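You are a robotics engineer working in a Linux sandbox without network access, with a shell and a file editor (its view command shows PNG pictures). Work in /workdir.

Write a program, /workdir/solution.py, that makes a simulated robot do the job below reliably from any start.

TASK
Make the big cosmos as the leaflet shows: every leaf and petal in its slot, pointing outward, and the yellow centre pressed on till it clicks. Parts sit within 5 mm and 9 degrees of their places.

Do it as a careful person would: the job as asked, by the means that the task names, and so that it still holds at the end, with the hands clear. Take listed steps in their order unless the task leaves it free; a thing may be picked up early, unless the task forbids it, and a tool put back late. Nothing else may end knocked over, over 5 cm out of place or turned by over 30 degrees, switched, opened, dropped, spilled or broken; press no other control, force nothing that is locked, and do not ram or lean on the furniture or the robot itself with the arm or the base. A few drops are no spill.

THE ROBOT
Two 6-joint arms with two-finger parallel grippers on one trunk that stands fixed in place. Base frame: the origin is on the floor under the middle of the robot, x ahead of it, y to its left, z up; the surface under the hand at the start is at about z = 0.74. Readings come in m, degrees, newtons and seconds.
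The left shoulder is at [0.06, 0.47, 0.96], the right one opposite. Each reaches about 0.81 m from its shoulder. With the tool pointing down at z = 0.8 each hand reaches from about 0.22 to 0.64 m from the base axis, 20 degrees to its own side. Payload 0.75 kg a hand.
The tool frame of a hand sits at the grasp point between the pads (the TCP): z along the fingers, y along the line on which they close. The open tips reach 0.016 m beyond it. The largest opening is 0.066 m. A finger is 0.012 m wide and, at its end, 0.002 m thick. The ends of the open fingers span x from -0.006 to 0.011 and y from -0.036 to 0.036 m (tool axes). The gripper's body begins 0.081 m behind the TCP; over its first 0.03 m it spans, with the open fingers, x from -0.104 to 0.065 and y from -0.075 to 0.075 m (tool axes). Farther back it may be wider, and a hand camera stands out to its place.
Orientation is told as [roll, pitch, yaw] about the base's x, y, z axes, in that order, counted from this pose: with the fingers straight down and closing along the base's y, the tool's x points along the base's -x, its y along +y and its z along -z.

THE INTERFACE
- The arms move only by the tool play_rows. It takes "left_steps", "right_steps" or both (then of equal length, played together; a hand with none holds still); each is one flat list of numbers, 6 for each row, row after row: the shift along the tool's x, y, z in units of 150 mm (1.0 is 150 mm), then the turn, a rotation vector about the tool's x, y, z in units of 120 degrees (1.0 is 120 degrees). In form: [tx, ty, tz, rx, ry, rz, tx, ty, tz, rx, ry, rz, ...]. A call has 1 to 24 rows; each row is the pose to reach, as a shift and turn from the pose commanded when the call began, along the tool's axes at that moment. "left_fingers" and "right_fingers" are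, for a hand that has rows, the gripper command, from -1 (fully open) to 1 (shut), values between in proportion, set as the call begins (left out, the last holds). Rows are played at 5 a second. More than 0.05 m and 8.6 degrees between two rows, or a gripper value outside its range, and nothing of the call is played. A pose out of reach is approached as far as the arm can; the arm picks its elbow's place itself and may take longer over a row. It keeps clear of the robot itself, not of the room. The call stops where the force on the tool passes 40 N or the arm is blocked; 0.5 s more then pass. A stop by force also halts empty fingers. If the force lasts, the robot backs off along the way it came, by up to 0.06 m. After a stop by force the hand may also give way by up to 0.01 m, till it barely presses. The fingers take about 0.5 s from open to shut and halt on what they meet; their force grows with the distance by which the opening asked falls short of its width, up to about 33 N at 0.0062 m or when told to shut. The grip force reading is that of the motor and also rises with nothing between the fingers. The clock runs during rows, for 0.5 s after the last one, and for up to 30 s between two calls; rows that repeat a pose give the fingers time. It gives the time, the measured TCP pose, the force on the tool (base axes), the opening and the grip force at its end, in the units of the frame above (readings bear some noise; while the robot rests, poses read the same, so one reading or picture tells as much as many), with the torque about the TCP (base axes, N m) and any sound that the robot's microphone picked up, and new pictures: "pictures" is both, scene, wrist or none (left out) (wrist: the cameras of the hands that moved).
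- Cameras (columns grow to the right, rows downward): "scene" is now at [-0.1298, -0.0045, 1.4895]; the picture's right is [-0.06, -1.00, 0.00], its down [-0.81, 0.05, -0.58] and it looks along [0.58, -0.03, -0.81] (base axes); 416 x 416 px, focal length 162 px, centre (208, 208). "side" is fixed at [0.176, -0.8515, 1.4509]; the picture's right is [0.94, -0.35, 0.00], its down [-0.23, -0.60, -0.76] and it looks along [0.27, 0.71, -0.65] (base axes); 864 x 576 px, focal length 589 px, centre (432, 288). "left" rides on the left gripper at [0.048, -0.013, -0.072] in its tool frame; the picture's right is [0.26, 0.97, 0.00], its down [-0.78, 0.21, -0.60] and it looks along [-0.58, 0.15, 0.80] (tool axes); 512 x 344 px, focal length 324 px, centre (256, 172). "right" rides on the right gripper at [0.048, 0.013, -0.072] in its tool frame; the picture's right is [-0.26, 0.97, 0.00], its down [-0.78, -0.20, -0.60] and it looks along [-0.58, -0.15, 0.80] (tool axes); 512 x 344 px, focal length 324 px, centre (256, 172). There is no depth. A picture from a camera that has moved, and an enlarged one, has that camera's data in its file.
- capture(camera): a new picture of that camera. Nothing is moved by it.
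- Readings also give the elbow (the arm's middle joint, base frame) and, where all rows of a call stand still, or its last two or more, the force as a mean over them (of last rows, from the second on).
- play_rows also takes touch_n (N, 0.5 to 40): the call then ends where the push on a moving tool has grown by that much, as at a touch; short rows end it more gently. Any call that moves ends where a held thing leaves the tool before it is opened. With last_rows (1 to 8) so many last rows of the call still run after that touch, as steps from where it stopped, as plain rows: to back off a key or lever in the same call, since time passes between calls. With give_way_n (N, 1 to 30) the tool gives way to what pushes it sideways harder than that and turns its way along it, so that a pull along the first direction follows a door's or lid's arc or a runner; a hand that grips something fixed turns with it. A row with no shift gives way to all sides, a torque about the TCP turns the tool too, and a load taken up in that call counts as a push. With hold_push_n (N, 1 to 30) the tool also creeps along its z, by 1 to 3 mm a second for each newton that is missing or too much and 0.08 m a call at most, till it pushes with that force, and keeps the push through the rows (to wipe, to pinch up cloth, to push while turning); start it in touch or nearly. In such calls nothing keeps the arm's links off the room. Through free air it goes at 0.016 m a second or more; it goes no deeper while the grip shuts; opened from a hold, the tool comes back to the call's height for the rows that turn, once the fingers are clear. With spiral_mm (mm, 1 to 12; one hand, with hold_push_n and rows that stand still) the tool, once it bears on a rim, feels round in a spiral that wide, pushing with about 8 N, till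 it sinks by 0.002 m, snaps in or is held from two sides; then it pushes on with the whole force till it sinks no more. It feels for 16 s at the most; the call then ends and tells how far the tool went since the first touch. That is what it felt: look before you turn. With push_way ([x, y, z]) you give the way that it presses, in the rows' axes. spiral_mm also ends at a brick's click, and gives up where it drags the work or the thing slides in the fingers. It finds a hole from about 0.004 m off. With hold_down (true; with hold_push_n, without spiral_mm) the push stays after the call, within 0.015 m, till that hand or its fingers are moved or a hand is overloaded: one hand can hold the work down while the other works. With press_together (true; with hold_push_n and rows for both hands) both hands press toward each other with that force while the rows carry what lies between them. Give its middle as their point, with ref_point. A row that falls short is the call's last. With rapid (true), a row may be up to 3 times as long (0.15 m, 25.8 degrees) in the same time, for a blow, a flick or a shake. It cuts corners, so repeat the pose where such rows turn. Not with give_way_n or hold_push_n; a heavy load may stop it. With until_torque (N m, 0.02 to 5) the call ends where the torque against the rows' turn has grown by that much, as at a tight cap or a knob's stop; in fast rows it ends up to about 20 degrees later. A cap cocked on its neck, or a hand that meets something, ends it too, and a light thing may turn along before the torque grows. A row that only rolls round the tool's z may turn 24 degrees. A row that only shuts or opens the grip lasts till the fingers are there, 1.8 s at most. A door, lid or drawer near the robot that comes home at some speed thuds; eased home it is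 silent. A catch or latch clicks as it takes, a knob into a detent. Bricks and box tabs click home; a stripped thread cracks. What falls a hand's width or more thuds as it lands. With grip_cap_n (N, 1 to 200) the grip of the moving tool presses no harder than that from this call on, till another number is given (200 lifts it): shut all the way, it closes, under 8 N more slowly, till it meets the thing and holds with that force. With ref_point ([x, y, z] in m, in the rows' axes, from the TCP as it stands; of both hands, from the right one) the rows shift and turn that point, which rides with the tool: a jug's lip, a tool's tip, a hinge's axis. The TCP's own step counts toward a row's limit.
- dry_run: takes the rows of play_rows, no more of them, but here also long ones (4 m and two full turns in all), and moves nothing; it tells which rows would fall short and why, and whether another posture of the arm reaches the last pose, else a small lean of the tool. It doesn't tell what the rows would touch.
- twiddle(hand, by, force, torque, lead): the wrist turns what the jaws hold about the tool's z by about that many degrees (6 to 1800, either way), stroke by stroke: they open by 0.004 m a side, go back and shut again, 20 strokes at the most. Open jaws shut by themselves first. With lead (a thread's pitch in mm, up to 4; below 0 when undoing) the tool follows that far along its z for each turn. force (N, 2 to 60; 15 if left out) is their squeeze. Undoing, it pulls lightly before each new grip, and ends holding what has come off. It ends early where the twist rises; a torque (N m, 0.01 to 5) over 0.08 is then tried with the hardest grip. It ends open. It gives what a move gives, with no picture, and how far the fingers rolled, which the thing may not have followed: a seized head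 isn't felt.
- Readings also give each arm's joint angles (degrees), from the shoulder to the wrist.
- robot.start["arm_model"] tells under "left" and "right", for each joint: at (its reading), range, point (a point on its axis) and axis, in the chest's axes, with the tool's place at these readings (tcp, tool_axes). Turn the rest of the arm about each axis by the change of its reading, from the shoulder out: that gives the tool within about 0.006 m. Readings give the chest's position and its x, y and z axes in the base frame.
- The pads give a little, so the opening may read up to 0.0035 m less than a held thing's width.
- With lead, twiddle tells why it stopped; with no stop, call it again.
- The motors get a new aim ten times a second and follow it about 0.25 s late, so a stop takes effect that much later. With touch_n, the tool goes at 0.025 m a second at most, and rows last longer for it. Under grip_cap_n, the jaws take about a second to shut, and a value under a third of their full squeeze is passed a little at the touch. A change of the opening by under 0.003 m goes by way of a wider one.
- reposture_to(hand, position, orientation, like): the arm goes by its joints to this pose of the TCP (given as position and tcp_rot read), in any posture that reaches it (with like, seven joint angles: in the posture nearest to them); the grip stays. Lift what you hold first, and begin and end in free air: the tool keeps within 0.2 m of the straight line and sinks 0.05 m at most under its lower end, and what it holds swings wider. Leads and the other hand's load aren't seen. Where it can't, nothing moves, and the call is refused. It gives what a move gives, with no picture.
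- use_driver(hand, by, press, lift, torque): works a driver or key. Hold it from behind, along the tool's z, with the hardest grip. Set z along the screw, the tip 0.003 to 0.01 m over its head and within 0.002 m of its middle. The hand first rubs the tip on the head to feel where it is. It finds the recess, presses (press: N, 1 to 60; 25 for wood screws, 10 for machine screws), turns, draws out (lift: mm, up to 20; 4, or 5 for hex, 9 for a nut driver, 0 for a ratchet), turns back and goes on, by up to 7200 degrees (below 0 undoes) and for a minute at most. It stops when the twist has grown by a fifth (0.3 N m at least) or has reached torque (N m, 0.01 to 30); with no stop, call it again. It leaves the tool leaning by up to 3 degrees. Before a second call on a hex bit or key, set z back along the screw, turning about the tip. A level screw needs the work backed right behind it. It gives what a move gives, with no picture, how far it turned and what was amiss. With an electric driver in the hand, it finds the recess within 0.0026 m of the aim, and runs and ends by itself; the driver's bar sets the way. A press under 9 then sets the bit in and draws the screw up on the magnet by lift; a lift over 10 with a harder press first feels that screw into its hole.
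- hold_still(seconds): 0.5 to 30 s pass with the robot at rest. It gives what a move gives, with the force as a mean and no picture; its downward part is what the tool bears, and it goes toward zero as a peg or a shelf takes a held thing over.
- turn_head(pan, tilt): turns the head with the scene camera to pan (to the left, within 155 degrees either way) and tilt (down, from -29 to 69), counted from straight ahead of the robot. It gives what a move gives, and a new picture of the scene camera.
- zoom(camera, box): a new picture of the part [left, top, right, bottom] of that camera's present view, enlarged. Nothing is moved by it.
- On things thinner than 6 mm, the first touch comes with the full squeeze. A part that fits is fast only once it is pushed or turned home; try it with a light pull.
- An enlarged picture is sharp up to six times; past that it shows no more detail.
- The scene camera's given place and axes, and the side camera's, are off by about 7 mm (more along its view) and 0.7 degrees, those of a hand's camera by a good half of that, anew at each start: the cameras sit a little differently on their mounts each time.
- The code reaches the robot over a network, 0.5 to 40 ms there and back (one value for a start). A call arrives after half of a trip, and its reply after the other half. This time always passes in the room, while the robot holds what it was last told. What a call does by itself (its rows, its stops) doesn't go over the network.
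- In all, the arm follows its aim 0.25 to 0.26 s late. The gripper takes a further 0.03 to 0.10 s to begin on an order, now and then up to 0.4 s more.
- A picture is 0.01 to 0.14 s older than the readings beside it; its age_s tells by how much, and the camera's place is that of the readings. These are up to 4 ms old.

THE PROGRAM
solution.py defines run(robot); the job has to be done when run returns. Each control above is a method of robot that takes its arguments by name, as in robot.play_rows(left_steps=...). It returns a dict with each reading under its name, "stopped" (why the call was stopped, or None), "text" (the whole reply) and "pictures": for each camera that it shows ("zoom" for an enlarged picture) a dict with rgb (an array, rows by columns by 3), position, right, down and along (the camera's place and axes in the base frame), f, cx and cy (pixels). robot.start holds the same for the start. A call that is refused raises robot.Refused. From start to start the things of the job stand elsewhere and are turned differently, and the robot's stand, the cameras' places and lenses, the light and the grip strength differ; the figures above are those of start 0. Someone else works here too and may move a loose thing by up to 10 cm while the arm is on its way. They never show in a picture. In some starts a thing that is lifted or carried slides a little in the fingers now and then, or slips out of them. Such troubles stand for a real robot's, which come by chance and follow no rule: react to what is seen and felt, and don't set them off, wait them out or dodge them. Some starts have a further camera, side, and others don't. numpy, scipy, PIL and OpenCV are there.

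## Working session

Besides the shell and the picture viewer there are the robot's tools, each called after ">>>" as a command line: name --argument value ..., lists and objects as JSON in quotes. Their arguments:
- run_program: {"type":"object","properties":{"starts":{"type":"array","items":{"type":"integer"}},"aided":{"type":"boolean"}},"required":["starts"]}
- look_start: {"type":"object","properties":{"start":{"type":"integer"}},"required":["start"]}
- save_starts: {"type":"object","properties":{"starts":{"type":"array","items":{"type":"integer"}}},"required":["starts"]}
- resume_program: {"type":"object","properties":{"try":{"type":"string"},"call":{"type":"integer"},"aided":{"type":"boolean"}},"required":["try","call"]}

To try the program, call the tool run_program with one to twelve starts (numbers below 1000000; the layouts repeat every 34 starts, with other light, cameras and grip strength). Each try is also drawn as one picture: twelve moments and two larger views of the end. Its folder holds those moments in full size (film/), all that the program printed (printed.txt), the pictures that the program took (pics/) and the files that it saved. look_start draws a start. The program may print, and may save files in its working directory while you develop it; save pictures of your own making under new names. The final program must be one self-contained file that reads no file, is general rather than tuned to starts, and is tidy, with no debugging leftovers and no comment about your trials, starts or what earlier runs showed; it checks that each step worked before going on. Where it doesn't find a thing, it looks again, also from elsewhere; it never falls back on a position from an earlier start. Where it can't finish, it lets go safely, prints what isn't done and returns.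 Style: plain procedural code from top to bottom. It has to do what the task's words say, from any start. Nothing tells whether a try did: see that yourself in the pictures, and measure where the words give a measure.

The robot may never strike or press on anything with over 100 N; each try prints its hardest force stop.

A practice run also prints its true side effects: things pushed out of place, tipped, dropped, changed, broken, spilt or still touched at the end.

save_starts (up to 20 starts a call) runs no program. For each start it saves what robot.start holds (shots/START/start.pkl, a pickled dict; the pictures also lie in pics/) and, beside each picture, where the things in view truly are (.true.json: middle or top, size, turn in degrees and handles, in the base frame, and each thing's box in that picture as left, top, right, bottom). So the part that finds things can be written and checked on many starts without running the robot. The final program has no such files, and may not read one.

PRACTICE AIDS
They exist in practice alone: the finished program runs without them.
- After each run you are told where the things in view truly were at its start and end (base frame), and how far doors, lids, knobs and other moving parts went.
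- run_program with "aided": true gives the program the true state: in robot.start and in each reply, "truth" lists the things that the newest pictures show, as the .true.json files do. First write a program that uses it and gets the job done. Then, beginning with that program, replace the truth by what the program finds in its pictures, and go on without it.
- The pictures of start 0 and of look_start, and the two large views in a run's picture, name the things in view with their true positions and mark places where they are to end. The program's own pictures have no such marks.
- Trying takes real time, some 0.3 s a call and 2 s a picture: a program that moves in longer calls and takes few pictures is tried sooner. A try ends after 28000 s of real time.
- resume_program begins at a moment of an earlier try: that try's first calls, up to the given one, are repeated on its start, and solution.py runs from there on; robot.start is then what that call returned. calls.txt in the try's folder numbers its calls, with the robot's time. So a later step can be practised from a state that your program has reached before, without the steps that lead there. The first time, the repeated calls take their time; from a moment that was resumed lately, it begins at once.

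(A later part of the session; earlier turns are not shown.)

```bash
cd /workdir; wc -l src/*.py; cat src/a_geom.py src/b_model.py
```

```text
  124 src/a_geom.py
  148 src/b_model.py
  338 src/c_vision.py
  181 src/d_motion.py
  137 src/e_world.py
  379 src/f_plan.py
  365 src/g_act.py
  101 src/h_run.py
 1773 total
from types import SimpleNamespace as Record

import cv2
import numpy as np
from scipy import ndimage
from scipy.spatial.transform import Rotation

MM = 0.001
DEG = np.pi / 180
TABLE = 0.74
UP = np.array([0.0, 0.0, 1.0])
DOWN = np.diag([-1.0, 1.0, -1.0, 1.0])
RANDOM = np.random.default_rng(0)


class Trouble(Exception):
    """A step did not go as planned."""


# ---------------------------------------------------------------- poses (4 x 4, stackable)

def shift(x=0.0, y=0.0, z=0.0):
    x, y, z = np.broadcast_arrays(x, y, z)
    T = np.tile(np.eye(4), x.shape + (1, 1))
    T[..., :3, 3] = np.stack([x, y, z], -1)
    return T


def turn(axis, angle):
    i, j = {"x": (1, 2), "y": (2, 0), "z": (0, 1)}[axis]
    T = np.tile(np.eye(4), np.shape(angle) + (1, 1))
    T[..., i, i] = T[..., j, j] = np.cos(angle)
    T[..., j, i], T[..., i, j] = np.sin(angle), -np.sin(angle)
    return T


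def inv(T):
    return np.linalg.inv(T)


def carry(T, points):
    """Points (n x 3) as the pose or poses T carry them."""
    return points @ np.swapaxes(T[..., :3, :3], -1, -2) + T[..., None, :3, 3]


def nudged(T, step):
    """T shifted by step[:3] and turned about its own origin by step[3:], in the outer axes."""
    step = np.asarray(step, float)
    out = np.broadcast_to(T, np.broadcast_shapes(T.shape, step.shape[:-1] + (4, 4))).copy()
    out[..., :3, 3] += step[..., :3]
    if step.shape[-1] == 6:
        out[..., :3, :3] = Rotation.from_rotvec(step[..., 3:]).as_matrix() @ out[..., :3, :3]
    return out


def raised(T, distance):
    return nudged(T, [0, 0, distance])


def drawn_back(T, distance):
    return T @ shift(0, 0, -distance)


def gap(A, B):
    """The step that nudges A onto B."""
    return np.r_[B[:3, 3] - A[:3, 3], Rotation.from_matrix(B[:3, :3] @ A[:3, :3].T).as_rotvec()]


def norm(v):
    return np.linalg.norm(v, axis=-1)


def grid(*axes):
    return [a.ravel() for a in np.meshgrid(*axes, indexing="ij")]


def heading(T):
    """Direction of a part's blade on the table, taken from its crosswise axis."""
    return np.arctan2(-T[..., 0, 1], T[..., 1, 1])


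# ---------------------------------------------------------------- arm kinematics

UPPER, BEND, FORE, WRIST = np.hypot(0.0595, 0.3), np.arctan2(0.0595, 0.3), 0.3, 0.1998
JOINT_LOW = np.array([-170, -95, 16, -120, 13, -163]) * DEG
JOINT_HIGH = np.array([170, 69, 170, 120, 119, 163]) * DEG


def wrist_of(arm, T):
    return T[..., :3, 3] - WRIST * T[..., :3, 2] - arm.shoulder


def arm_frame(wrist):
    """The first three joint angles for a wrist place, and the forearm's axes."""
    elbow = np.arccos(np.clip((norm(wrist) ** 2 - UPPER ** 2 - FORE ** 2) / (2 * UPPER * FORE), -1, 1))
    waist = np.arctan2(wrist[..., 1], wrist[..., 0])
    lift = (np.arctan2(norm(wrist[..., :2]), wrist[..., 2]) - BEND
            - np.arctan2(FORE * np.sin(elbow), UPPER + FORE * np.cos(elbow)))
    return [waist, lift, elbow + BEND], turn("z", waist) @ turn("y", lift + elbow + BEND)


def joints_for(arm, T):
    first, forearm = arm_frame(wrist_of(arm, T))
    M = np.swapaxes(forearm, -1, -2) @ T
    return np.stack(first + [np.arctan2(M[..., 1, 2], M[..., 0, 2]), np.arccos(np.clip(M[..., 2, 2], -1, 1)),
                             np.arctan2(M[..., 2, 1], -M[..., 2, 0])], -1)


def tool_at(arm, wrist, last):
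    """The tool's pose for a wrist place and the last three joint angles."""
    T = arm_frame(wrist)[1] @ turn("z", last[..., 0]) @ turn("y", last[..., 1]) @ turn("z", last[..., 2])
    T[..., :3, 3] = arm.shoulder + wrist + WRIST * T[..., :3, 2]
    return T


def tool_for(arm, q):
    lift, fold = q[..., 1] + BEND, q[..., 1] + q[..., 2]
    radius, z = UPPER * np.sin(lift) + FORE * np.sin(fold), UPPER * np.cos(lift) + FORE * np.cos(fold)
    return tool_at(arm, np.stack([radius * np.cos(q[..., 0]), radius * np.sin(q[..., 0]), z], -1), q[..., 3:])


def reachable(arm, T):
    q = joints_for(arm, T)
    return ((q > JOINT_LOW) & (q < JOINT_HIGH)).all(-1)


# ---------------------------------------------------------------- shapes

def box(xs, ys, zs):
    """All points with these coordinates, which are given in mm."""
    return np.c_[tuple(grid(xs, ys, zs))] * MM


def arc(radius, z, angles):
    c, s = np.cos(angles), np.sin(angles)
    return np.c_[radius * c, radius * s, z + 0 * c], np.c_[-s, c, 0 * c]


def rings(*profile, count=36):
    """Points round the z axis for each (radius, z) in mm."""
    return np.vstack([arc(radius * MM, z * MM, np.arange(count) * 2 * np.pi / count)[0] for radius, z in profile])


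def mirrored(points):
    return np.vstack([points, points * [1, -1, 1]])


# A leaf or petal has its origin under its tab, z along the tab and x toward the blade.
HALF_X, HALF_Y, CHAMFER, TAB, COLLAR = 2.9 * MM, 5.9 * MM, 3 * MM, 16 * MM, 29.9 * MM
RIMS = {  # one half of each blade's rim, in mm
    "large": [(3.1, 6.4, 28.3), (9.1, 8.4, 30.3), (16.2, 12.1, 32.6), (24.5, 17.4, 35.5), (34.8, 24.1, 38.9),
              (42.2, 28.5, 41.3), (50.2, 31.8, 43.6), (56.8, 32.4, 45.2), (62.5, 31.1, 46.1), (71.5, 24.3, 46.3),
              (82.6, 17, 46.5), (83.1, 12.7, 45), (82.6, 8.5, 43.4), (87.8, 0, 44.6)],
    "small": [(3.6, 6.5, 29.7), (6.6, 7.4, 32.3), (12.2, 10.2, 36.9), (16.3, 12.6, 40.1), (20.9, 15.4, 43.6),
              (25, 17.6, 46.6), (29.3, 19.3, 49.4), (33.6, 19.8, 51.9), (37.3, 18.9, 53.6), (45.1, 13.3, 55.1),
              (48.5, 10.7, 55.5), (48.8, 8, 54.4), (48.5, 5.3, 53.5), (51.6, 0, 54.2)],
    "leaf": [(2.2, 6.4, 30.8), (8.5, 12.2, 34.4), (16.9, 16.9, 38.7), (25.8, 19.7, 42.9), (32.9, 20.4, 45.7),
             (39.2, 20, 47.9), (45.4, 18.6, 49.7), (52.3, 16, 51.2), (60.8, 11.7, 52.3), (69, 6.2, 52.5),
             (76.7, 0, 52.5)]}
RIMS = {kind: np.array(rim) * MM for kind, rim in RIMS.items()}
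LYING = {"large": 27 * DEG, "small": 47 * DEG, "leaf": 34 * DEG, "centre": 0.0}  # tilt when resting on the table
HEAD = shift(0, 0, COLLAR)

# The yellow centre has its origin in the middle of its flat underside.
DOME = rings((19.3, 0), (19.3, 13.5), (15.3, 18.2), (8, 21.5), (1, 22.6))

PIECES = {kind: [box((-2.9, 2.9), (-5.9, 5.9), heights) for heights in ((0, 16), (16, 30))]
          + [mirrored(rim[k:k + 2]) for k in range(len(rim) - 1)] for kind, rim in RIMS.items()}
PIECES["centre"] = [DOME]
BODY = {kind: np.vstack([PIECES[kind][0], mirrored(rim), rim * [1, 0, 1]]) for kind, rim in RIMS.items()}
BODY["centre"] = rings((19.3, 0), (18, 16), count=12)

# The stand has its origin in the middle of the green disc's top.
DISC_R, DISC_H, BOSS_R, BOSS_H, PEG_R, PEG_H = 54 * MM, 14 * MM, 8 * MM, 17 * MM, 3.9 * MM, 27 * MM
BASE_R, BASE_TOP, STAND_H, RACK_H = 75 * MM, -95 * MM, 125 * MM, 20 * MM
BASE, STEM, DISC = rings((75, -125), (75, -95)), rings((8, -95), (8, 29)), rings((54, 0), (54, -14), (10, -30))
SLOT_X, SLOT_Y, DEPTH, PEG_DEPTH = 3.3 * MM, 6.3 * MM, 14 * MM, 9.5 * MM
SLOTS = {"leaf": turn("z", np.array([-20, -160]) * DEG) @ shift(66 * MM, 0, BASE_TOP),  # in the leaflet's order
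         "large": turn("z", np.arange(0, 360, 45) * DEG) @ shift(45 * MM),
         "small": turn("z", np.arange(18, 360, 72) * DEG) @ shift(25 * MM),
         "centre": shift(0, 0, [PEG_H])}
SEATS = {kind: slots @ shift(0, 0, -PEG_DEPTH if kind == "centre" else -DEPTH) for kind, slots in SLOTS.items()}

# The hand, in the tool frame. A finger's y counts from its inner face.
PAD = np.array([3.4, 0, 17]) * MM  # between the fingertips
FINGER = np.vstack([box((-1.5, 8.5), (0, 2.5), (17.4,)), box((-24, 22), (6, 28), (-45,)),
                    box((-24, 22), (8, 36), (-62,))])
FINGERTIP = np.vstack([box((-1.5, 8.5), (0, 2.5), (17,)), box((-5, 10.5), (1, 7), (7,)),
                       box((-9, 13), (2, 12), (-5,)), box((-14, 1, 16), (3, 18), (-20,))])
HAND = np.vstack([box((-20, 0, 22), (-38, -15, 15, 38), (-40,)), box((-20, 27), np.linspace(-75, 75, 7), (-68,)),
                  box((-20, 27), (-75, 75), (-100,)), box((-114, -88, -62, -40), (-22, 0, 22), (-90,)),
                  box((-114,), (-22, 0, 22), (-135,)), box((48, 68), (-26, 0, 26), (-68,)),
                  box((68,), (-26, 0, 26), (-94,)), rings((42, -150), (42, -220), count=8)])


def segments(pieces):
    """Sample points and their tangents along straight pieces (from, to, count)."""
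    points, tangents = [], []
    for a, b, count in pieces:
        a, b = np.array(a), np.array(b)
        points.append(a + np.outer((np.arange(count) + 0.5) / count * 0.9 + 0.05, b - a))
        tangents.append(np.tile((b - a) / norm(b - a), (count, 1)))
    return np.vstack(points), np.vstack(tangents)


def finger_edges(opening):
    corners = np.array([(7.96, 0.24, 17.38), (-1.23, 0.1, 17.13), (-12.17, 3.08, -14),
                        (8.58, 2.48, 16.59), (14.88, 15.42, -14)]) * MM + [0, opening / 2, 0]
    return segments([(c[i], c[j], count) for c in (corners, corners * [1, -1, 1])
                     for i, j, count in ((0, 1, 4), (1, 2, 12), (3, 4, 10))])


def silhouette(points, eye):
    """The outline of a convex body from the place eye."""
    rays = (points - eye) @ np.linalg.svd(eye[None])[2].T
    outline = points[cv2.convexHull((rays[:, 1:] / rays[:, :1]).astype("f4"), returnPoints=False)[:, 0]]
    return segments([(a, b, 1 + int(norm(b - a) / 0.004)) for a, b in zip(outline, np.roll(outline, 1, 0))])


def part_edges(kind, eye, with_tab=True):
    """The edges of a part that show from the place eye."""
    if kind == "centre":
        return silhouette(DOME, eye)
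    corners = [(HALF_X, HALF_Y), (-HALF_X, HALF_Y), (-HALF_X, -HALF_Y), (HALF_X, -HALF_Y)]
    facing = [eye[1] > HALF_Y, eye[0] < -HALF_X, eye[1] < -HALF_Y, eye[0] > HALF_X]
    pieces = []
    for i, (c, d) in enumerate(zip(corners, corners[1:] + corners[:1])):
        if facing[i] != facing[i - 1]:
            pieces.append(((*c, TAB + MM), (*c, COLLAR - MM), 6))
            if with_tab:
                pieces.append(((*c, CHAMFER + MM), (*c, TAB - MM), 6))
        if facing[i]:
            pieces.append(((*c, TAB), (*d, TAB), 5))
            if with_tab:
                pieces.append(((*c, CHAMFER), (*d, CHAMFER), 5))
        elif i != 3:
            pieces.append(((*c, COLLAR), (*d, COLLAR), 4))
    rim = RIMS[kind]
    points, tangents = segments(pieces)
    slope, level = np.polyfit(rim[:-2, 0], rim[:-2, 2], 1)
    under, over = (p @ [-slope, 0, 1] - level for p in (points, eye))
    x, y, _ = (points + (eye - points) * (under / (under - over))[:, None]).T
    seen = (under * over > 0) | (abs(y) > np.interp(x, rim[:, 0], rim[:, 1], -1, -1) + MM)
    outline = segments([(a, b, 3) for half in (rim, rim * [1, -1, 1]) for a, b in zip(half, half[1:])])
    return np.vstack([points[seen], outline[0]]), np.vstack([tangents[seen], outline[1]])


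def blade_points(kind, across, wider=0.0):
    rim = RIMS[kind][1:-1] + [0, wider, 0]
    return np.vstack([rim * [1, share, 1] for share in across])


INSIDE = {kind: blade_points(kind, (-0.8, -0.3, 0.3, 0.8)) for kind in RIMS}
AROUND = {kind: np.vstack([blade_points(kind, (1, -1), 5 * MM), rim[-1] + box((5,), (-8, 0, 8), (0,))])
          for kind, rim in RIMS.items()}
INSIDE["centre"], AROUND["centre"] = rings((6, 10), (15, 10), count=12), rings((29, 10), count=24)
MIDDLE = {kind: points.mean(0) for kind, points in INSIDE.items()}


def slot_edges(slots):
    points, tangents = segments(
        [((s * SLOT_X, -4.5 * MM, 0), (s * SLOT_X, 4.5 * MM, 0), 5) for s in (1, -1)]
        + [((-2 * MM, s * SLOT_Y, 0), (2 * MM, s * SLOT_Y, 0), 3) for s in (1, -1)])
    return carry(slots, points).reshape(-1, 3), (tangents @ np.swapaxes(slots[:, :3, :3], 1, 2)).reshape(-1, 3)


def pieces_at(kind, T):
    return [carry(T, piece) for piece in PIECES[kind]]


def seated_pieces(stand, filled):
    return [piece for kind in SEATS for seat in SEATS[kind][filled[kind]] for piece in pieces_at(kind, stand @ seat)]
```

```bash
cd /workdir; cat src/c_vision.py src/d_motion.py
```

```text
# ---------------------------------------------------------------- pictures

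def soft(x):
    return 0.5 + 0.5 * np.tanh(x)


def tint_of(rgb):
    """A camera's colour cast, from a picture that shows mostly the grey table."""
    pixels = np.log(rgb[::3, ::3].reshape(-1, 3) + 6.0)
    pixels, tint = pixels[pixels.mean(1) > 4.1], np.zeros(3)
    for spread in (0.35, 0.15, 0.08):
        tint = np.median(pixels[np.ptp(pixels - tint, axis=1) < spread], axis=0)
    return tint - tint.mean()


def make_view(picture, tint):
    """A picture with its camera's pose, and its colours as logarithms relative to the grey table."""
    u, _, v = np.linalg.svd(np.c_[picture["right"], picture["down"], picture["along"]])
    T = shift(*picture["position"])
    T[:3, :3] = u @ v
    rgb = cv2.GaussianBlur(picture["rgb"].astype("f4"), (0, 0), 0.7)
    log = (np.log(rgb + 6) - tint).astype("f4")
    light = log.mean(2)
    table = np.median(np.r_[light[(np.ptp(log, axis=2) < 0.08) & (light > 4.1)], np.full(300, 5.0)])
    return Record(T=T, f=picture["f"], centre=np.array([picture["cx"], picture["cy"]]), rgb=rgb,
                  red=log[..., 0] - log[..., 1], blue=log[..., 2] - log[..., 1], light=light - np.float32(table),
                  clear=np.ones_like(light), colours={}, masked={}, tool=None)


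def project(view, points):
    q = (points - view.T[:3, 3]) @ view.T[:3, :3]
    return q[..., :2] / np.maximum(q[..., 2:], 0.01) * view.f + view.centre


def cast(view, pixels, z):
    """Where the rays of these pixels meet the height z."""
    rays = np.c_[(pixels - view.centre) / view.f, np.ones(len(pixels))] @ view.T[:3, :3].T
    return view.T[:3, 3] + rays * ((z - view.T[2, 3]) / np.minimum(rays[:, 2], -0.05))[:, None]


def sample(image, pixels, outside=0.0):
    flat = (pixels.reshape(-1, 2) - 0.5).astype("f4")
    count = len(flat)
    flat = np.vstack([flat, np.zeros((-count % 1024 + 1024, 2), "f4")]).reshape(-1, 1024, 2)
    out = cv2.remap(image, flat, None, cv2.INTER_LINEAR, borderMode=cv2.BORDER_CONSTANT, borderValue=(outside,) * 3)
    return out.reshape(-1, *image.shape[2:])[:count].reshape(pixels.shape[:-1] + image.shape[2:])


def blot(view, image, pieces, margin):
    """A copy of the image with these convex pieces blacked out, and a margin (pixels) round them."""
    image = image.copy()
    for piece in pieces:
        hull = cv2.convexHull(np.clip(project(view, piece), -9000, 9000).astype("i4"))
        cv2.fillConvexPoly(image, hull, 0)
        cv2.polylines(image, [hull], True, 0, 2 * margin + 1)
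    return image


def hide(view, pieces, margin=1):
    """The view with all that these pieces cover marked as telling nothing."""
    return Record(**{**vars(view), "clear": blot(view, view.clear, pieces, margin), "masked": {}})


def in_sight(view, points):
    return sample(view.clear, project(view, points)) > 0.7


def wide_blur(image):
    small = cv2.resize(image.astype("f4"), None, fx=1 / 8, fy=1 / 8, interpolation=cv2.INTER_AREA)
    return cv2.resize(cv2.GaussianBlur(small, (0, 0), 4), image.shape[::-1])


def colour(view, name):
    """How well each pixel fits a material, from 0 to 1."""
    if name not in view.colours:
        red, blue, light = view.red, view.blue, view.light
        if name == "large":
            fit = soft((red - 0.19) / 0.04) * soft((blue - 0.1 * red + 0.07) / 0.05) * soft((light + 1.5) / 0.2)
        elif name == "leaf":
            fit = soft((-red - 0.14) / 0.05) * soft((-blue - 0.2) / 0.08)
        elif name == "disc":
            fit = soft((0.13 - abs(red + 0.2)) / 0.03) * soft((-blue - 0.25) / 0.06) * soft((light + 0.85) / 0.1)
        elif name == "stem":
            fit = colour(view, "leaf") * soft((-light - 0.75) / 0.15)
        elif name == "wood":
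            fit = soft((red - 0.12) / 0.04) * soft((-blue - 0.2) / 0.05) * soft((blue + 1.0) / 0.1)
        elif name == "centre":
            fit = soft((red - 0.14) / 0.05) * soft((0.55 - red) / 0.05) * soft((-blue - 0.95) / 0.15)
        elif name == "pale":
            fit = soft((0.11 - abs(red)) / 0.03) * soft((-blue - 0.17) / 0.05) * soft((blue + 0.75) / 0.1)
        elif name == "grey":
            fit = soft((0.1 - abs(red)) / 0.03) * soft((0.11 - abs(blue)) / 0.03) * soft((light + 1.0) / 0.1)
        elif name == "cream":
            fit = soft((red - blue - 0.1) / 0.02) * soft((0.26 - red + blue) / 0.02) * soft((light + 0.8) / 0.1)
        elif name == "light":
            fit = np.clip(light, -1.5, 0)
        else:
            ground = np.zeros_like(light)
            for _ in range(2):
                table = colour(view, "grey") * (light < ground + 0.2)
                ground = wide_blur(table * light) / (wide_blur(table) + 0.02)
            fit = soft((light - ground - 0.17) / 0.06) * soft((0.12 - abs(red)) / 0.03) * soft((blue + 0.6) / 0.1)
        view.colours[name] = fit.astype("f4")
    return view.colours[name]


def share(view, name, poses, points):
    """For each pose, the share of these points that shows a material. Hidden points count for little."""
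    if name not in view.masked:
        view.masked[name] = np.dstack([colour(view, name) * view.clear, view.clear])
    fit, seen = np.moveaxis(sample(view.masked[name], project(view, carry(poses, points))).mean(-2), -1, 0)
    return fit / (0.25 + 0.75 * seen)


# ---------------------------------------------------------------- fitting a shape to a picture

def spread_of(mm, degrees):
    return np.r_[np.broadcast_to(mm, 3) * MM, np.broadcast_to(degrees, 3) * DEG]


def polish(score, T, spread, rounds=7, count=160):
    """Climb score(poses) from the pose T by ever smaller random steps."""
    for k in range(rounds):
        steps = RANDOM.normal(size=(count, 6)) * spread * 0.72 ** k
        steps[0] = 0
        poses = nudged(T, steps)
        scores = score(poses)
        T = poses[scores.argmax()]
    return T, float(scores.max())


def find_edges(view, points, tangents, reach):
    """For each point, the strongest edge across its tangent within reach (pixels)."""
    def change(values):
        step = values[:, 8:] - values[:, :-8]
        return np.nan_to_num(norm(step - 0.7 * step.mean(-1, keepdims=True)))

    at = project(view, points)
    along = project(view, points + 1e-4 * tangents) - at
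    normal = along[:, ::-1] * [1, -1] / (norm(along)[:, None] + 1e-12)
    steps = np.arange(-4 * np.ceil(reach) - 12, 4 * np.ceil(reach) + 13) / 4
    across = at[:, None] + normal[:, None] * steps[:, None]
    profile = sample(view.rgb, across, np.nan)
    strength, steps, rows = change(np.log(profile + 8)), steps[4:-4], np.arange(len(at))
    peak = (strength[:, 5:-5] >= strength[:, 6:-4]) & (strength[:, 5:-5] >= strength[:, 4:-6])
    peak &= sample(view.clear, across[:, 9:-9]) > 0.7
    best = (peak * np.sqrt(strength[:, 5:-5]) * np.exp(-0.5 * (steps[5:-5] / reach) ** 2)).argmax(1) + 5
    near = best[:, None] + np.arange(-5, 6)
    slope = change(profile)[rows[:, None], near]
    weight = np.maximum(slope - 0.75 * slope.max(1, keepdims=True), 0) + 1e-9
    offset = (weight * steps[near]).sum(1) / weight.sum(1)
    found = peak[rows, best - 5] & (strength[rows, best] > 0.035) & np.isfinite(profile).all((1, 2))
    return at + normal * offset[:, None], normal, found


def fit_edges(views, edges, T, spread, reaches):
    """Move the pose T till its edges(eye) lie on edges of the pictures.

    spread tells how far it may move along and about its own axes, reaches how far (mm) each round looks.
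    Gives the pose and the share of the edge points in sight that were met.
    """
    prior, met = T, 0.0
    for reach in reaches:
        matches = []
        for view in views:
            points, tangents = edges((inv(T) @ view.T)[:3, 3])
            seen = in_sight(view, carry(T, points))
            if seen.any():
                points, tangents = points[seen], tangents[seen] @ T[:3, :3].T
                pixels = np.clip(reach * MM * view.f / np.median(norm(carry(T, points) - view.T[:3, 3])), 1.5, 60)
                matches.append((view, points, *find_edges(view, carry(T, points), tangents, pixels), pixels / 3))
        if not matches:
            return T, 0.0
        for _ in range(3):
            tries = T @ nudged(np.eye(4), np.vstack([np.zeros(6), 1e-5 * np.eye(6)]))
            miss = np.hstack([((project(view, carry(tries, points)) - target) * normal).sum(-1) / noise + 1e3 * ~found
                              for view, points, target, normal, found, noise in matches])
            slope = (miss[1:] - miss[0]) / 1e-5
            weight = (miss[0] < 500) / (1 + miss[0] ** 2) ** 1.5
            pull = np.diag(1 / spread ** 2)
            step = np.linalg.solve((slope * weight) @ slope.T + pull,
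                                   pull @ gap(np.eye(4), inv(T) @ prior) - (slope * weight) @ miss[0])
            T = T @ nudged(np.eye(4), step)
        met = float((abs(miss[0]) < 1.5).sum() / max(miss.shape[1], 25))
    return T, met


# ---------------------------------------------------------------- finding the parts

STALK = {"large": "large", "small": "pale", "leaf": "stem"}


def part_score(view, kind, poses):
    """How well the colours of the picture fit a part at each of these poses (about 1 at best)."""
    blade = share(view, kind, poses, INSIDE[kind]) - 0.8 * share(view, kind, poses, AROUND[kind])
    if kind == "centre":
        return blade - share(view, "small", poses, rings((22, 10), count=24))
    collar, beside = box((0,), (-3, 3), (18, 23, 28)), box((0,), (-10, 10), (8, 16, 24))
    stalk = share(view, STALK[kind], poses, collar) - share(view, STALK[kind], poses, beside)
    return 0.75 * blade + 0.25 * stalk + 0.1 * share(view, "wood", poses, collar - [0, 0, 15 * MM])


def on_ground(kind, poses, level=TABLE):
    """The poses raised or lowered till the part touches that level."""
    lowest = carry(poses, BODY[kind])[..., 2].min(-1)
    return shift(0, 0, level - lowest) @ poses


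def resting_poses(kind, tumbled):
    """How a part rests: upright in a rack, lying flat or partly on a rack, or after a fall on its back or side."""
    if kind == "centre":
        return shift(0, 0, TABLE + np.array([0, RACK_H]))
    tilts = np.array([4 * DEG, *(LYING[kind] + np.array([0, -13, 12, 0]) * DEG)])
    poses = shift(0, 0, TABLE + np.array([6, 2, 2, 21, 22]) * MM) @ turn("y", tilts)
    fallen = [turn("y", np.pi + 0.65 * LYING[kind]), *(turn("y", 0.3) @ turn("x", np.array([65, -65]) * DEG))]
    return np.concatenate([poses, on_ground(kind, np.array(fallen))]) if tumbled else poses


def find_parts(view, kind, most, tumbled, near=None, within=np.inf):
    """The poses that fit a part of this kind best, with their scores. What one explains is wiped for the next."""
    view = Record(**{**vars(view), "colours": {**view.colours, kind: colour(view, kind)}, "masked": {}})
    pixels = np.argwhere((colour(view, kind) * view.clear)[::2, ::2] > 0.6)[:, ::-1] * 2 + 0.5
    spins = turn("z", np.arange(0, 360, 360 if kind == "centre" else 15) * DEG)
    middle, poses = shift(*MIDDLE[kind]), []
    for rest in resting_poses(kind, tumbled) @ middle:
        places = np.unique(np.round(cast(view, pixels, rest[2, 3])[:, :2] / 0.008), axis=0) * 0.008
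        keep = (places[:, 0] > 0.2) & (places[:, 0] < 0.8) & (abs(places[:, 1]) < 0.72)
        places = places[keep if near is None else norm(places - near[:2]) < within]
        poses.append((shift(places[:, :1], places[:, 1:]) @ spins @ shift(*-rest[:2, 3]) @ rest).reshape(-1, 4, 4))
    poses, found = np.concatenate(poses), []

    def score(T):
        return part_score(view, kind, T @ inv(middle)) - 0.04 * (T[:, 2, 2] < 0.45)

    scores = np.hstack([score(chunk) for chunk in np.array_split(poses, len(poses) // 8000 + 1)])
    while len(found) < most and scores.max(initial=0) > 0.3:
        distance = norm((poses - poses[scores.argmax()])[:, :3, 3])
        left, tries = np.where(distance < 0.035, scores, -1), []
        while len(tries) < 6 and left.max() > max(0.25, scores.max() - 0.3):
            first = poses[left.argmax()]
            T, fit = polish(score, first, spread_of((3, 3, 1), 0 if kind == "centre" else (3, 3, 7)))
            T, met = fit_part([view], kind, T @ inv(middle), spread_of(2, 3), (2.5, 1.5, 0.8))
            tries.append((T, 0.7 * fit + 0.3 * met))
            left[norm((poses - first)[:, :3, 0]) < 0.4] = -1
        found.append(max(tries, key=lambda t: t[1]))
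        view.colours[kind], view.masked = blot(view, colour(view, kind), pieces_at(kind, found[-1][0]), 2), {}
        around = (distance < 0.09) & (scores > 0.25)
        scores[around] = np.minimum(scores[around], score(poses[around]))
        scores[distance < 0.01] = -1
    return sorted(found, key=lambda t: -t[1])


def fit_part(views, kind, T, spread, reaches=(3, 2, 1.2, 0.8, 0.6), with_tab=True):
    def edges(eye):
        points, tangents = part_edges(kind, eye + pivot[:3, 3], with_tab)
        return points - pivot[:3, 3], tangents

    pivot = np.eye(4) if kind == "centre" else HEAD
    T, met = fit_edges(views, edges, T @ pivot, spread * (np.repeat([1, 0.3], 3) if kind == "centre" else 1), reaches)
    return T @ inv(pivot), met


# ---------------------------------------------------------------- finding the stand

def empty_slots(filled, kinds=("leaf", "large", "small")):
    return np.concatenate([SLOTS[kind][~filled[kind]] for kind in kinds])


def stand_edges(filled, eye):
    toward = np.arctan2(eye[1], eye[0])
    outlines = [slot_edges(empty_slots(filled)), arc(DISC_R, 0, np.arange(0, 360, 6) * DEG),
                arc(BASE_R, BASE_TOP, toward + np.arange(0, 360, 6) * DEG),
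                arc(BOSS_R, BASE_TOP, toward + np.arange(-60, 61, 20) * DEG)]
    for radius, low, high, count in ((BOSS_R, 3 * MM, BOSS_H - 2 * MM, 5), (PEG_R, BOSS_H + 2 * MM, PEG_H - 3 * MM, 5),
                                     (BOSS_R, BASE_TOP + 2 * MM, -40 * MM, 12)):
        tangent = np.arccos(min(radius / norm(eye[:2]), 1))
        outlines.append(segments([((radius * np.cos(a), radius * np.sin(a), low),
                                   (radius * np.cos(a), radius * np.sin(a), high), count)
                                  for a in (toward - tangent, toward + tangent)]))
    points, tangents = (np.vstack(part) for part in zip(*outlines))
    through = points + (eye - points) * (points[:, 2:] + DISC_H / 2) / (points[:, 2:] - eye[2])
    under_disc = (points[:, 2] < -MM) & (norm(through[:, :2]) < DISC_R + 12 * MM)
    near_rim = (norm(points[:, :2]) > BASE_R - MM) & (points[:, :2] @ eye[:2] > BASE_R ** 2)
    seen = ~under_disc & ~near_rim & ((points[:, 2] < -MM) | (eye[2] > 0.01))
    return points[seen], tangents[seen]


def fit_stand(views, T, filled, spread, reaches):
    views = [hide(view, seated_pieces(T, filled), int(view.f / 150)) for view in views]
    return fit_edges(views, lambda eye: stand_edges(filled, eye), T, spread, reaches)


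def disc_score(view, poses):
    return (share(view, "disc", poses, rings((35, 0), (51, 0), (51, -14), count=24))
            - share(view, "disc", poses, rings((63, -7), count=24)))


def stand_score(view, poses, filled):
    """How well the picture fits the disc, its empty slots and the petals in the others."""
    def at(slots, points):
        return carry(slots, points).reshape(-1, 3)

    score = disc_score(view, poses)
    for kind in RIMS:
        empty, seats = SLOTS[kind][~filled[kind]], SEATS[kind][filled[kind]]
        if len(empty):
            score += 0.1 * len(empty) * (share(view, "light", poses, at(empty, box((0,), (-9, 9), (0,))))
                                         - share(view, "light", poses, at(empty, box((0,), (-4, 0, 4), (0,)))))
        if len(seats):
            score += 0.12 * len(seats) * (share(view, kind, poses, at(seats, INSIDE[kind][::3]))
                                          - share(view, kind, poses, at(seats, AROUND[kind][::3])))
    return score


def track_stand(view, T, filled):
    """The stand's pose and score, looking only near the pose T."""
    return max((polish(lambda poses: stand_score(view, poses, filled), T, spread_of(mm, (1.5, 1.5, 2.5)), 8, 250)
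                for mm in (3, 8)), key=lambda t: t[1])


def find_stand(view, filled):
    """The stand's pose and score, looking everywhere."""
    pixels = np.argwhere(colour(view, "disc")[::2, ::2] > 0.6)[:, ::-1] * 2 + 0.5
    places = np.unique(np.round(cast(view, pixels, TABLE + STAND_H)[:, :2] / 0.004), axis=0) * 0.004
    places = places[(places[:, 0] > 0.2) & (places[:, 0] < 0.8)]
    if not len(places):
        return None, 0.0
    poses = shift(*places.T, TABLE + STAND_H)
    rough = disc_score(view, poses) + filled["large"].mean() * share(view, "large", poses, rings((100, 28)))
    x, y, yaw = grid(np.arange(-3, 4) * 3 * MM, np.arange(-3, 4) * 3 * MM, np.arange(0, 360, 3) * DEG)
    poses = poses[rough.argmax()] @ shift(x, y) @ turn("z", yaw)
    scores, tries = stand_score(view, poses, filled), []
    for _ in range(6):
        tries.append(polish(lambda T: stand_score(view, T, filled), poses[scores.argmax()], spread_of(2, 1.5)))
        scores[np.cos(yaw - yaw[scores.argmax()]) > 0.95] = -9
    return max(tries, key=lambda t: t[1])


# ---------------------------------------------------------------- moving the arms

REACH = 0.601
SAFE_HEIGHT = 0.94
SAG = np.array([0, -0.8, 0.8, 0, -1.2, 0]) * DEG  # how far the aim lies from a joint that only bears its load
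DRAG = np.array([0.17, 0.68, 0.47, 0.17, 0.22, 0.25]) * DEG  # how much farther to keep it moving against friction


def told(arm):
    roll, pitch, yaw = np.array(arm.reply[arm.name + "_tcp_rot"]) * DEG
    return shift(*arm.reply[arm.name + "_position"]) @ turn("z", yaw) @ turn("y", pitch) @ turn("x", roll) @ DOWN


def twisted(arm, T, sign=1):
    """The pose T turned about the TCP by what the wrist's joints are off, or back."""
    out = tool_for(arm, joints_for(arm, T) + sign * arm.twist)
    out[..., :3, 3] = T[..., :3, 3]
    return out


def reading(arm):
    return twisted(arm, told(arm))


def opening_of(arm):
    return arm.reply[arm.name + "_opening"]


def make_arm(robot, name):
    """An arm, with its camera's place mended by how the fingers show in its picture."""
    side, picture = 1 if name == "left" else -1, robot.start["pictures"][name]
    arm = Record(robot=robot, name=name, side=side, shoulder=np.array([0.06, 0.47 * side, 0.96]), reply=robot.start,
                 sag=SAG, twist=np.zeros(6), tuned=False, offset=np.zeros(3), tint=tint_of(picture["rgb"]),
                 kind=None, held=None, met=0.0, stand=None, parked=False, heard="")
    arm.aim = shift(*told(arm)[:3, 3]) @ DOWN
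    view = make_view(picture, arm.tint)
    arm.lens = Record(f=view.f, centre=view.centre, size=np.array(view.light.shape[::-1]))
    given = view.T = inv(told(arm)) @ view.T
    view.rgb = np.clip(view.rgb.mean(2), 35, 110)[..., None].repeat(3, 2)
    tool, _ = fit_edges([view], lambda eye: finger_edges(opening_of(arm)), np.eye(4), spread_of(3, 0.3),
                        (9, 8, 5, 3, 1.5, 1, 0.6, 0.6))
    arm.mount = inv(tool) @ given
    return arm


def line(A, B, stride, degrees=6):
    step = gap(A, B)
    count = int(max(norm(step[:3]) / stride, norm(step[3:]) / (degrees * DEG))) + 1
    return list(nudged(A, np.outer(np.arange(1, count + 1) / count, step)))


def find_aim(arm):
    """After the robot has changed the motors' aim by itself, take it to be where the tool rests."""
    arm.aim = tool_for(arm, joints_for(arm, told(arm)) + arm.sag * (not arm.reply["stopped"]))


def play(arm, aims, opening=None):
    """Aim the motors at these poses in turn. Any stop is trouble."""
    fingers = {} if opening is None else {arm.name + "_fingers": float(np.clip(1 - opening / 0.033, -1, 1))}
    arm.parked = False
    while aims:
        aims = [row for A, B in zip([arm.aim, *aims], aims) for row in line(A, B, 0.049, 8.5)]
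        rows = [gap(np.eye(4), inv(arm.aim) @ T) / np.repeat([0.15, 120 * DEG], 3) for T in aims[:24]]
        arm.reply = arm.robot.play_rows(**{arm.name + "_steps": np.ravel(rows).tolist()}, **fingers)
        arm.aim, aims = aims[len(rows) - 1], aims[24:]
        arm.heard += "".join(text for text in arm.reply["text"].splitlines() if text.startswith("heard"))
        if arm.reply["stopped"] or "out of reach" in arm.reply["text"]:
            find_aim(arm)
        if arm.reply["stopped"]:
            raise Trouble(f"the {arm.name} arm was stopped: {arm.reply['stopped']}")


def grip(arm, opening):
    play(arm, [arm.aim] * 2, opening)
    return opening_of(arm)


def drive(arm, path, gain=0.0, opening=None):
    """Take the joints through these angles against sag and friction, and learn that share of what they miss."""
    start = joints_for(arm, told(arm))
    moving = (abs(path - start) > 0.07 * DEG).any(0)
    path = np.where(moving, path, start)
    aims = path + arm.sag + DRAG * np.sign(np.diff([start, *path], axis=0))
    play(arm, list(tool_for(arm, aims)), opening)
    if gain and "out of reach" not in arm.reply["text"]:
        sag = arm.sag + gain * (path[-1] - joints_for(arm, told(arm)))
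        arm.sag = np.clip(sag, SAG - DEG, SAG + DEG)
        arm.aim = tool_for(arm, joints_for(arm, arm.aim) + arm.sag - sag)  # the rest is no sag but a drifted aim


def within_reach(arm, T):
    """What the motors must read for the pose T, leaned about the fingertips as far as the arm's length asks for."""
    T = twisted(arm, T, -1)
    for _ in range(4):
        wrist = wrist_of(arm, T)
        axis = np.cross(T[:3, 2], wrist / norm(wrist))
        excess = max(norm(wrist) - REACH, 0)
        T = nudged(T @ shift(*PAD), np.r_[0, 0, 0, axis * excess / 0.217 / max(axis @ axis, 0.1)]) @ shift(*-PAD)
    return T


def glide(arm, T, gain=0.0, stride=0.02, opening=None):
    """Go straight to T. Gives how far off the fingertips are."""
    drive(arm, joints_for(arm, np.array(line(told(arm), within_reach(arm, T), stride))), gain, opening)
    return norm((reading(arm) - T)[:3] @ np.r_[PAD, 1])


def relax(arm):
    """Stop pressing, without moving."""
    drive(arm, joints_for(arm, told(arm))[None])


def sink_onto(arm, point, target, beyond):
    """Take a point of the tool through a target just under it, and that far beyond.

    The large joints move only in jerks, so the wrist takes aim first and then the shoulder alone moves.
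    """
    for _ in range(6):
        q = joints_for(arm, told(arm))
        places = carry(twisted(arm, tool_for(arm, q + 1e-4 * np.eye(6)[[1, 3, 4]])), point[None])[:, 0]
        here = carry(twisted(arm, tool_for(arm, q)), point[None])[0]
        slopes = (places - here).T / 1e-4
        shoulder, roll, bend = np.clip(np.linalg.solve(slopes, target - here), -4 * DEG, 4 * DEG)
        if norm(slopes[:, 1:] @ [roll, bend]) < 0.6 * MM:
            break
        drive(arm, q + [[0, 0, 0, roll, bend, -roll * np.cos(q[4])]], 0.5)
    step = np.eye(6)[1] * (shoulder - beyond / slopes[2, 0])
    drive(arm, joints_for(arm, told(arm)) + np.outer([0.5, 1], step))


def travel(arm, T, height=SAFE_HEIGHT, opening=None):
    """Go up, across with the hand and its load above that height, and down to T."""
    ends = np.stack([told(arm), within_reach(arm, T)])
    wrists, q = wrist_of(arm, ends), joints_for(arm, ends)
    share = np.linspace(0, 1, 120)[:, None]
    waist, radius, z = (np.c_[q[:, 0], norm(wrists[:, :2]), wrists[:, 2]].T @ np.c_[1 - share, share].T)
    last = (1 - share) * q[0, 3:] + share * q[1, 3:]

    def poses(waist, radius, z, last):
        radius = np.minimum(radius, np.sqrt(max(REACH, *norm(wrists)) ** 2 - z ** 2))
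        return tool_at(arm, np.c_[radius * np.cos(waist), radius * np.sin(waist), z], last)

    points = np.vstack([HAND, box((3,), (-36, 36), (17,))] + ([carry(arm.held, BODY[arm.kind])] if arm.kind else []))
    lowest = carry(poses(waist, radius, z, last), points)[..., 2].min(1)
    high = poses(waist, radius, z + np.maximum(height - lowest, 0), last)
    rows = [ends[0]]
    for leg in (high[:1], high, ends[1:]):
        for pose, following in zip(leg, [*leg[1:], None]):
            step = None if following is None else gap(rows[-1], following)
            if step is None or norm(step[:3]) > 0.04 or norm(step[3:]) > 7.8 * DEG:
                rows += line(rows[-1], pose, 0.042, 8) if norm(gap(rows[-1], pose)) > 1e-4 else []
    last_row = rows.pop()
    rows += [nudged(last_row, 0.2 * gap(last_row, rows[-1])), last_row] if rows else [last_row]
    drive(arm, joints_for(arm, np.array(rows)), 0.7, opening)
    if norm((told(arm) - ends[1])[:3, 3]) > 0.04:
        raise Trouble(f"the {arm.name} arm did not get where it was sent")


def look(arm, point=None, half=None):
    """A view from the hand's camera, enlarged to show that far (half) round a point if one is given."""
    if point is None:
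        picture = arm.robot.capture(camera=arm.name)["pictures"][arm.name]
    else:
        camera, size = Record(T=reading(arm) @ arm.mount, **vars(arm.lens)), arm.lens.size / 2
        reach = size * np.clip(half * camera.f / norm(point - camera.T[:3, 3]) / size[1], 1 / 6, 1)
        middle = np.clip(project(camera, point), reach, 2 * size - reach)
        frame = np.r_[middle - reach, middle + reach].tolist()
        picture = arm.robot.zoom(camera=arm.name, box=frame)["pictures"]["zoom"]
    view = make_view(picture, arm.tint)
    view.tool = reading(arm)
    view.T = view.tool @ arm.mount
    fingers = [carry(view.tool, (FINGER + [0, opening_of(arm) / 2, 0]) * [1, side, 1]) for side in (1, -1)]
    return hide(view, fingers, int(view.f / 130))


def park(arm):
    if not arm.parked:
        travel(arm, shift(*arm.shoulder) @ turn("z", 40 * DEG * arm.side) @ shift(0.3, 0, 0.03) @ DOWN)
        arm.parked = True
```

```bash
cd /workdir; cat src/e_world.py
```

```text
# ---------------------------------------------------------------- a map of the table

CELL, CORNER = 4 * MM, np.array([0.1, -0.92])
CELLS = CORNER + CELL * np.moveaxis(np.mgrid[:220, :460], 0, -1)
BARE, RACK, OTHER, VOID = range(4)
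BEAM_X, BEAM_H = 0.16, 0.18  # the robot's own beam that carries its arms


def at_cells(image, points):
    index = np.clip(np.rint((points[..., :2] - CORNER) / CELL).astype(int), 0, np.array(image.shape) - 1)
    return image[index[..., 0], index[..., 1]]


def piled(heights, pieces):
    """The map of heights with these convex pieces added."""
    layer = np.zeros_like(heights)
    for piece in sorted(pieces, key=lambda piece: piece[:, 2].max()):
        corners = np.rint((piece[:, 1::-1] - CORNER[::-1]) / CELL).astype("i4")
        cv2.fillConvexPoly(layer, cv2.convexHull(corners), float(piece[:, 2].max()))
    return np.maximum(heights, layer)


def label_cells(view, before):
    """What stands on each cell, the job's things aside. Hidden cells stay as before, or are like their neighbours."""
    def from_above(image, z, outside):
        return sample(image.astype("f4"), project(view, np.dstack([CELLS, z + 0 * CELLS[..., 0]])), outside) > 0.5

    table = np.maximum(colour(view, "grey") * (1 - colour(view, "small")), colour(view, "cream"))
    labels = np.argmax([table, colour(view, "wood"), 0.4 + 0 * table], 0)
    nearest = ndimage.distance_transform_edt(view.clear < 0.5, (4, 1), return_distances=False, return_indices=True)
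    labels = labels[tuple(nearest)]
    other = from_above(ndimage.uniform_filter((labels == OTHER).astype("f4"), 11) > 0.55, TABLE, 1)
    blobs = ndimage.label(ndimage.binary_dilation(other, iterations=2))[0]
    other |= ndimage.binary_closing(other & (blobs == blobs[-1, 0]) & (CELLS[..., 0] > 0.55), np.ones((25, 25)))
    cells = np.where(from_above(labels == RACK, TABLE, 0) & from_above(labels == RACK, TABLE + RACK_H, 0), RACK, BARE)
    cells[other] = OTHER
    begun = np.cumsum(from_above((labels == BARE) & (view.light > -0.6), TABLE, 0), 0) > 1
    cells[np.arange(len(cells))[:, None] < ndimage.median_filter(begun.argmax(0), 75) - 1] = VOID
    if before is not None:
        seen = from_above(view.clear, TABLE, 1) & from_above(view.clear, TABLE + RACK_H, 1)
        cells = np.where(seen, cells, before)
    return cells


def heights_of(cells):
    """Racks have a known height. Other things may rise like a leaning sign, as high as their shadow allows."""
    row = np.arange(len(cells))[:, None]
    front = row - np.maximum.accumulate(np.where(cells == OTHER, 0, row))
    back = np.minimum.accumulate(np.where(cells == OTHER, 999, row)[::-1])[::-1] - row
    other = np.minimum(0.01 + CELL * np.minimum(1.9 * front, 1.2 * back), 0.22)
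    beam = CELLS[..., 0] < BEAM_X
    return (TABLE + np.select([beam, cells == RACK, cells == OTHER], [BEAM_H, RACK_H, other])).astype("f4")


# ---------------------------------------------------------------- taking stock

def scene_view(job):
    """The work area from the head, stitched from four enlarged pictures."""
    if job.boxes is None:
        lens = make_view(job.robot.turn_head(pan=0, tilt=50)["pictures"]["scene"], 0)
        top, bottom = project(lens, np.array([[0.9, 0, TABLE], [0.24, 0, TABLE]]))[:, 1].astype(int).tolist()
        lefts = (int(lens.centre[0]) + (bottom - top) * np.arange(-2, 2)).tolist()
        job.boxes = [[left, top, left + bottom - top, bottom] for left in lefts]
    tiles = [job.robot.zoom(camera="scene", box=part)["pictures"]["zoom"] for part in job.boxes]
    strips = [tile["rgb"].astype("f4") + 1 for tile in tiles]
    gains = np.cumprod([1] + [np.median(a[:, -2:] / b[:, :2]) for a, b in zip(strips, strips[1:])])
    rgb = np.hstack([strip * gain / gains[2] for strip, gain in zip(strips, gains)])
    return make_view({**tiles[0], "rgb": rgb}, tint_of(np.hstack(strips[1:3])[:, strips[0].shape[1] // 2:]))


def upright(stand):
    return shift(*stand[:2, 3], TABLE + STAND_H) @ turn("z", heading(stand))


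def stand_pieces(stand, filled):
    return [carry(stand, piece) for piece in (STEM, DISC)] + seated_pieces(stand, filled)


def middle_of(kind, T):
    return carry(T, MIDDLE[kind][None])[0]


def place_of(part):
    return middle_of(part.kind, part.pose)


def wanted(job, kind):
    """How many parts of this kind should still lie about."""
    return int((~job.filled[kind]).sum()) - sum(arm.kind == kind for arm in job.arms)


def take_stock(job, view):
    """Find the stand, the loose parts and all else in a view of the whole work area."""
    stand, score = find_stand(view, job.filled)
    if job.stand is not None:
        still, still_score = track_stand(view, job.stand, job.filled)
        stand, score = (still, still_score) if still_score > score - 0.05 else (stand, score)
    if score < 0.5:
        raise Trouble("the stand is not in sight")
    stand = fit_stand([view], stand, job.filled, spread_of(4, 1.5), (2, 1.2, 0.8))[0]
    job.stand = upright(shift(*cast(view, project(view, stand[None, :3, 3]), TABLE + STAND_H)[0] - stand[:3, 3]) @ stand)
    view, parts = hide(view, stand_pieces(stand, job.filled), 3), []
    for kind in SLOTS:
        found = [Record(kind=kind, pose=T, score=score)
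                 for T, score in find_parts(view, kind, wanted(job, kind) + 2, job.tumbled)]
        hidden = [part for part in job.parts
                  if part.kind == kind and in_sight(view, carry(part.pose, INSIDE[kind])).mean() < 0.6]
        parts += best_parts(job, kind, found + hidden)
    view = hide(view, [carry(stand, BASE)] + [piece for p in parts for piece in pieces_at(p.kind, p.pose)], 4)
    job.parts, job.cells = parts, label_cells(view, job.cells)
    job.fixed = heights_of(job.cells)
    for part in parts:
        part.pose = settled(job, part.kind, part.pose, view.T[:3, 3])


def settled(job, kind, T, eye):
    """The pose T slid along the line of sight till the part rests on the table or a rack, or stands in a slot."""
    ray = (T[:3, 3] - eye) / (T[2, 3] - eye[2])
    in_slot = nudged(T, ray * (TABLE + RACK_H - DEPTH - T[2, 3]))
    if kind != "centre" and T[2, 2] > np.cos(12 * DEG) and at_cells(job.cells, in_slot[:3, 3]) == RACK:
        return in_slot
    poses = nudged(T, np.outer(np.arange(-40, 41) * MM, ray))
    points = carry(poses, BODY[kind])
    floor = TABLE + RACK_H * at_cells(ndimage.binary_erosion(job.cells == RACK, iterations=2), points)
    return poses[((points[..., 2] - floor).min(1) > 0).argmax()]


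def best_parts(job, kind, candidates):
    """The likeliest of these, without doubles and without what a closer look has shown to be something else."""
    chosen = []
    for part in sorted(candidates, key=lambda part: -part.score):
        taken = [place_of(other) for other in chosen + job.ghosts if other.kind == kind]
        if part.score > 0.33 and all(norm(place - place_of(part)) > 0.022 for place in taken):
            chosen.append(part)
    return chosen[:max(wanted(job, kind), 0)]
```

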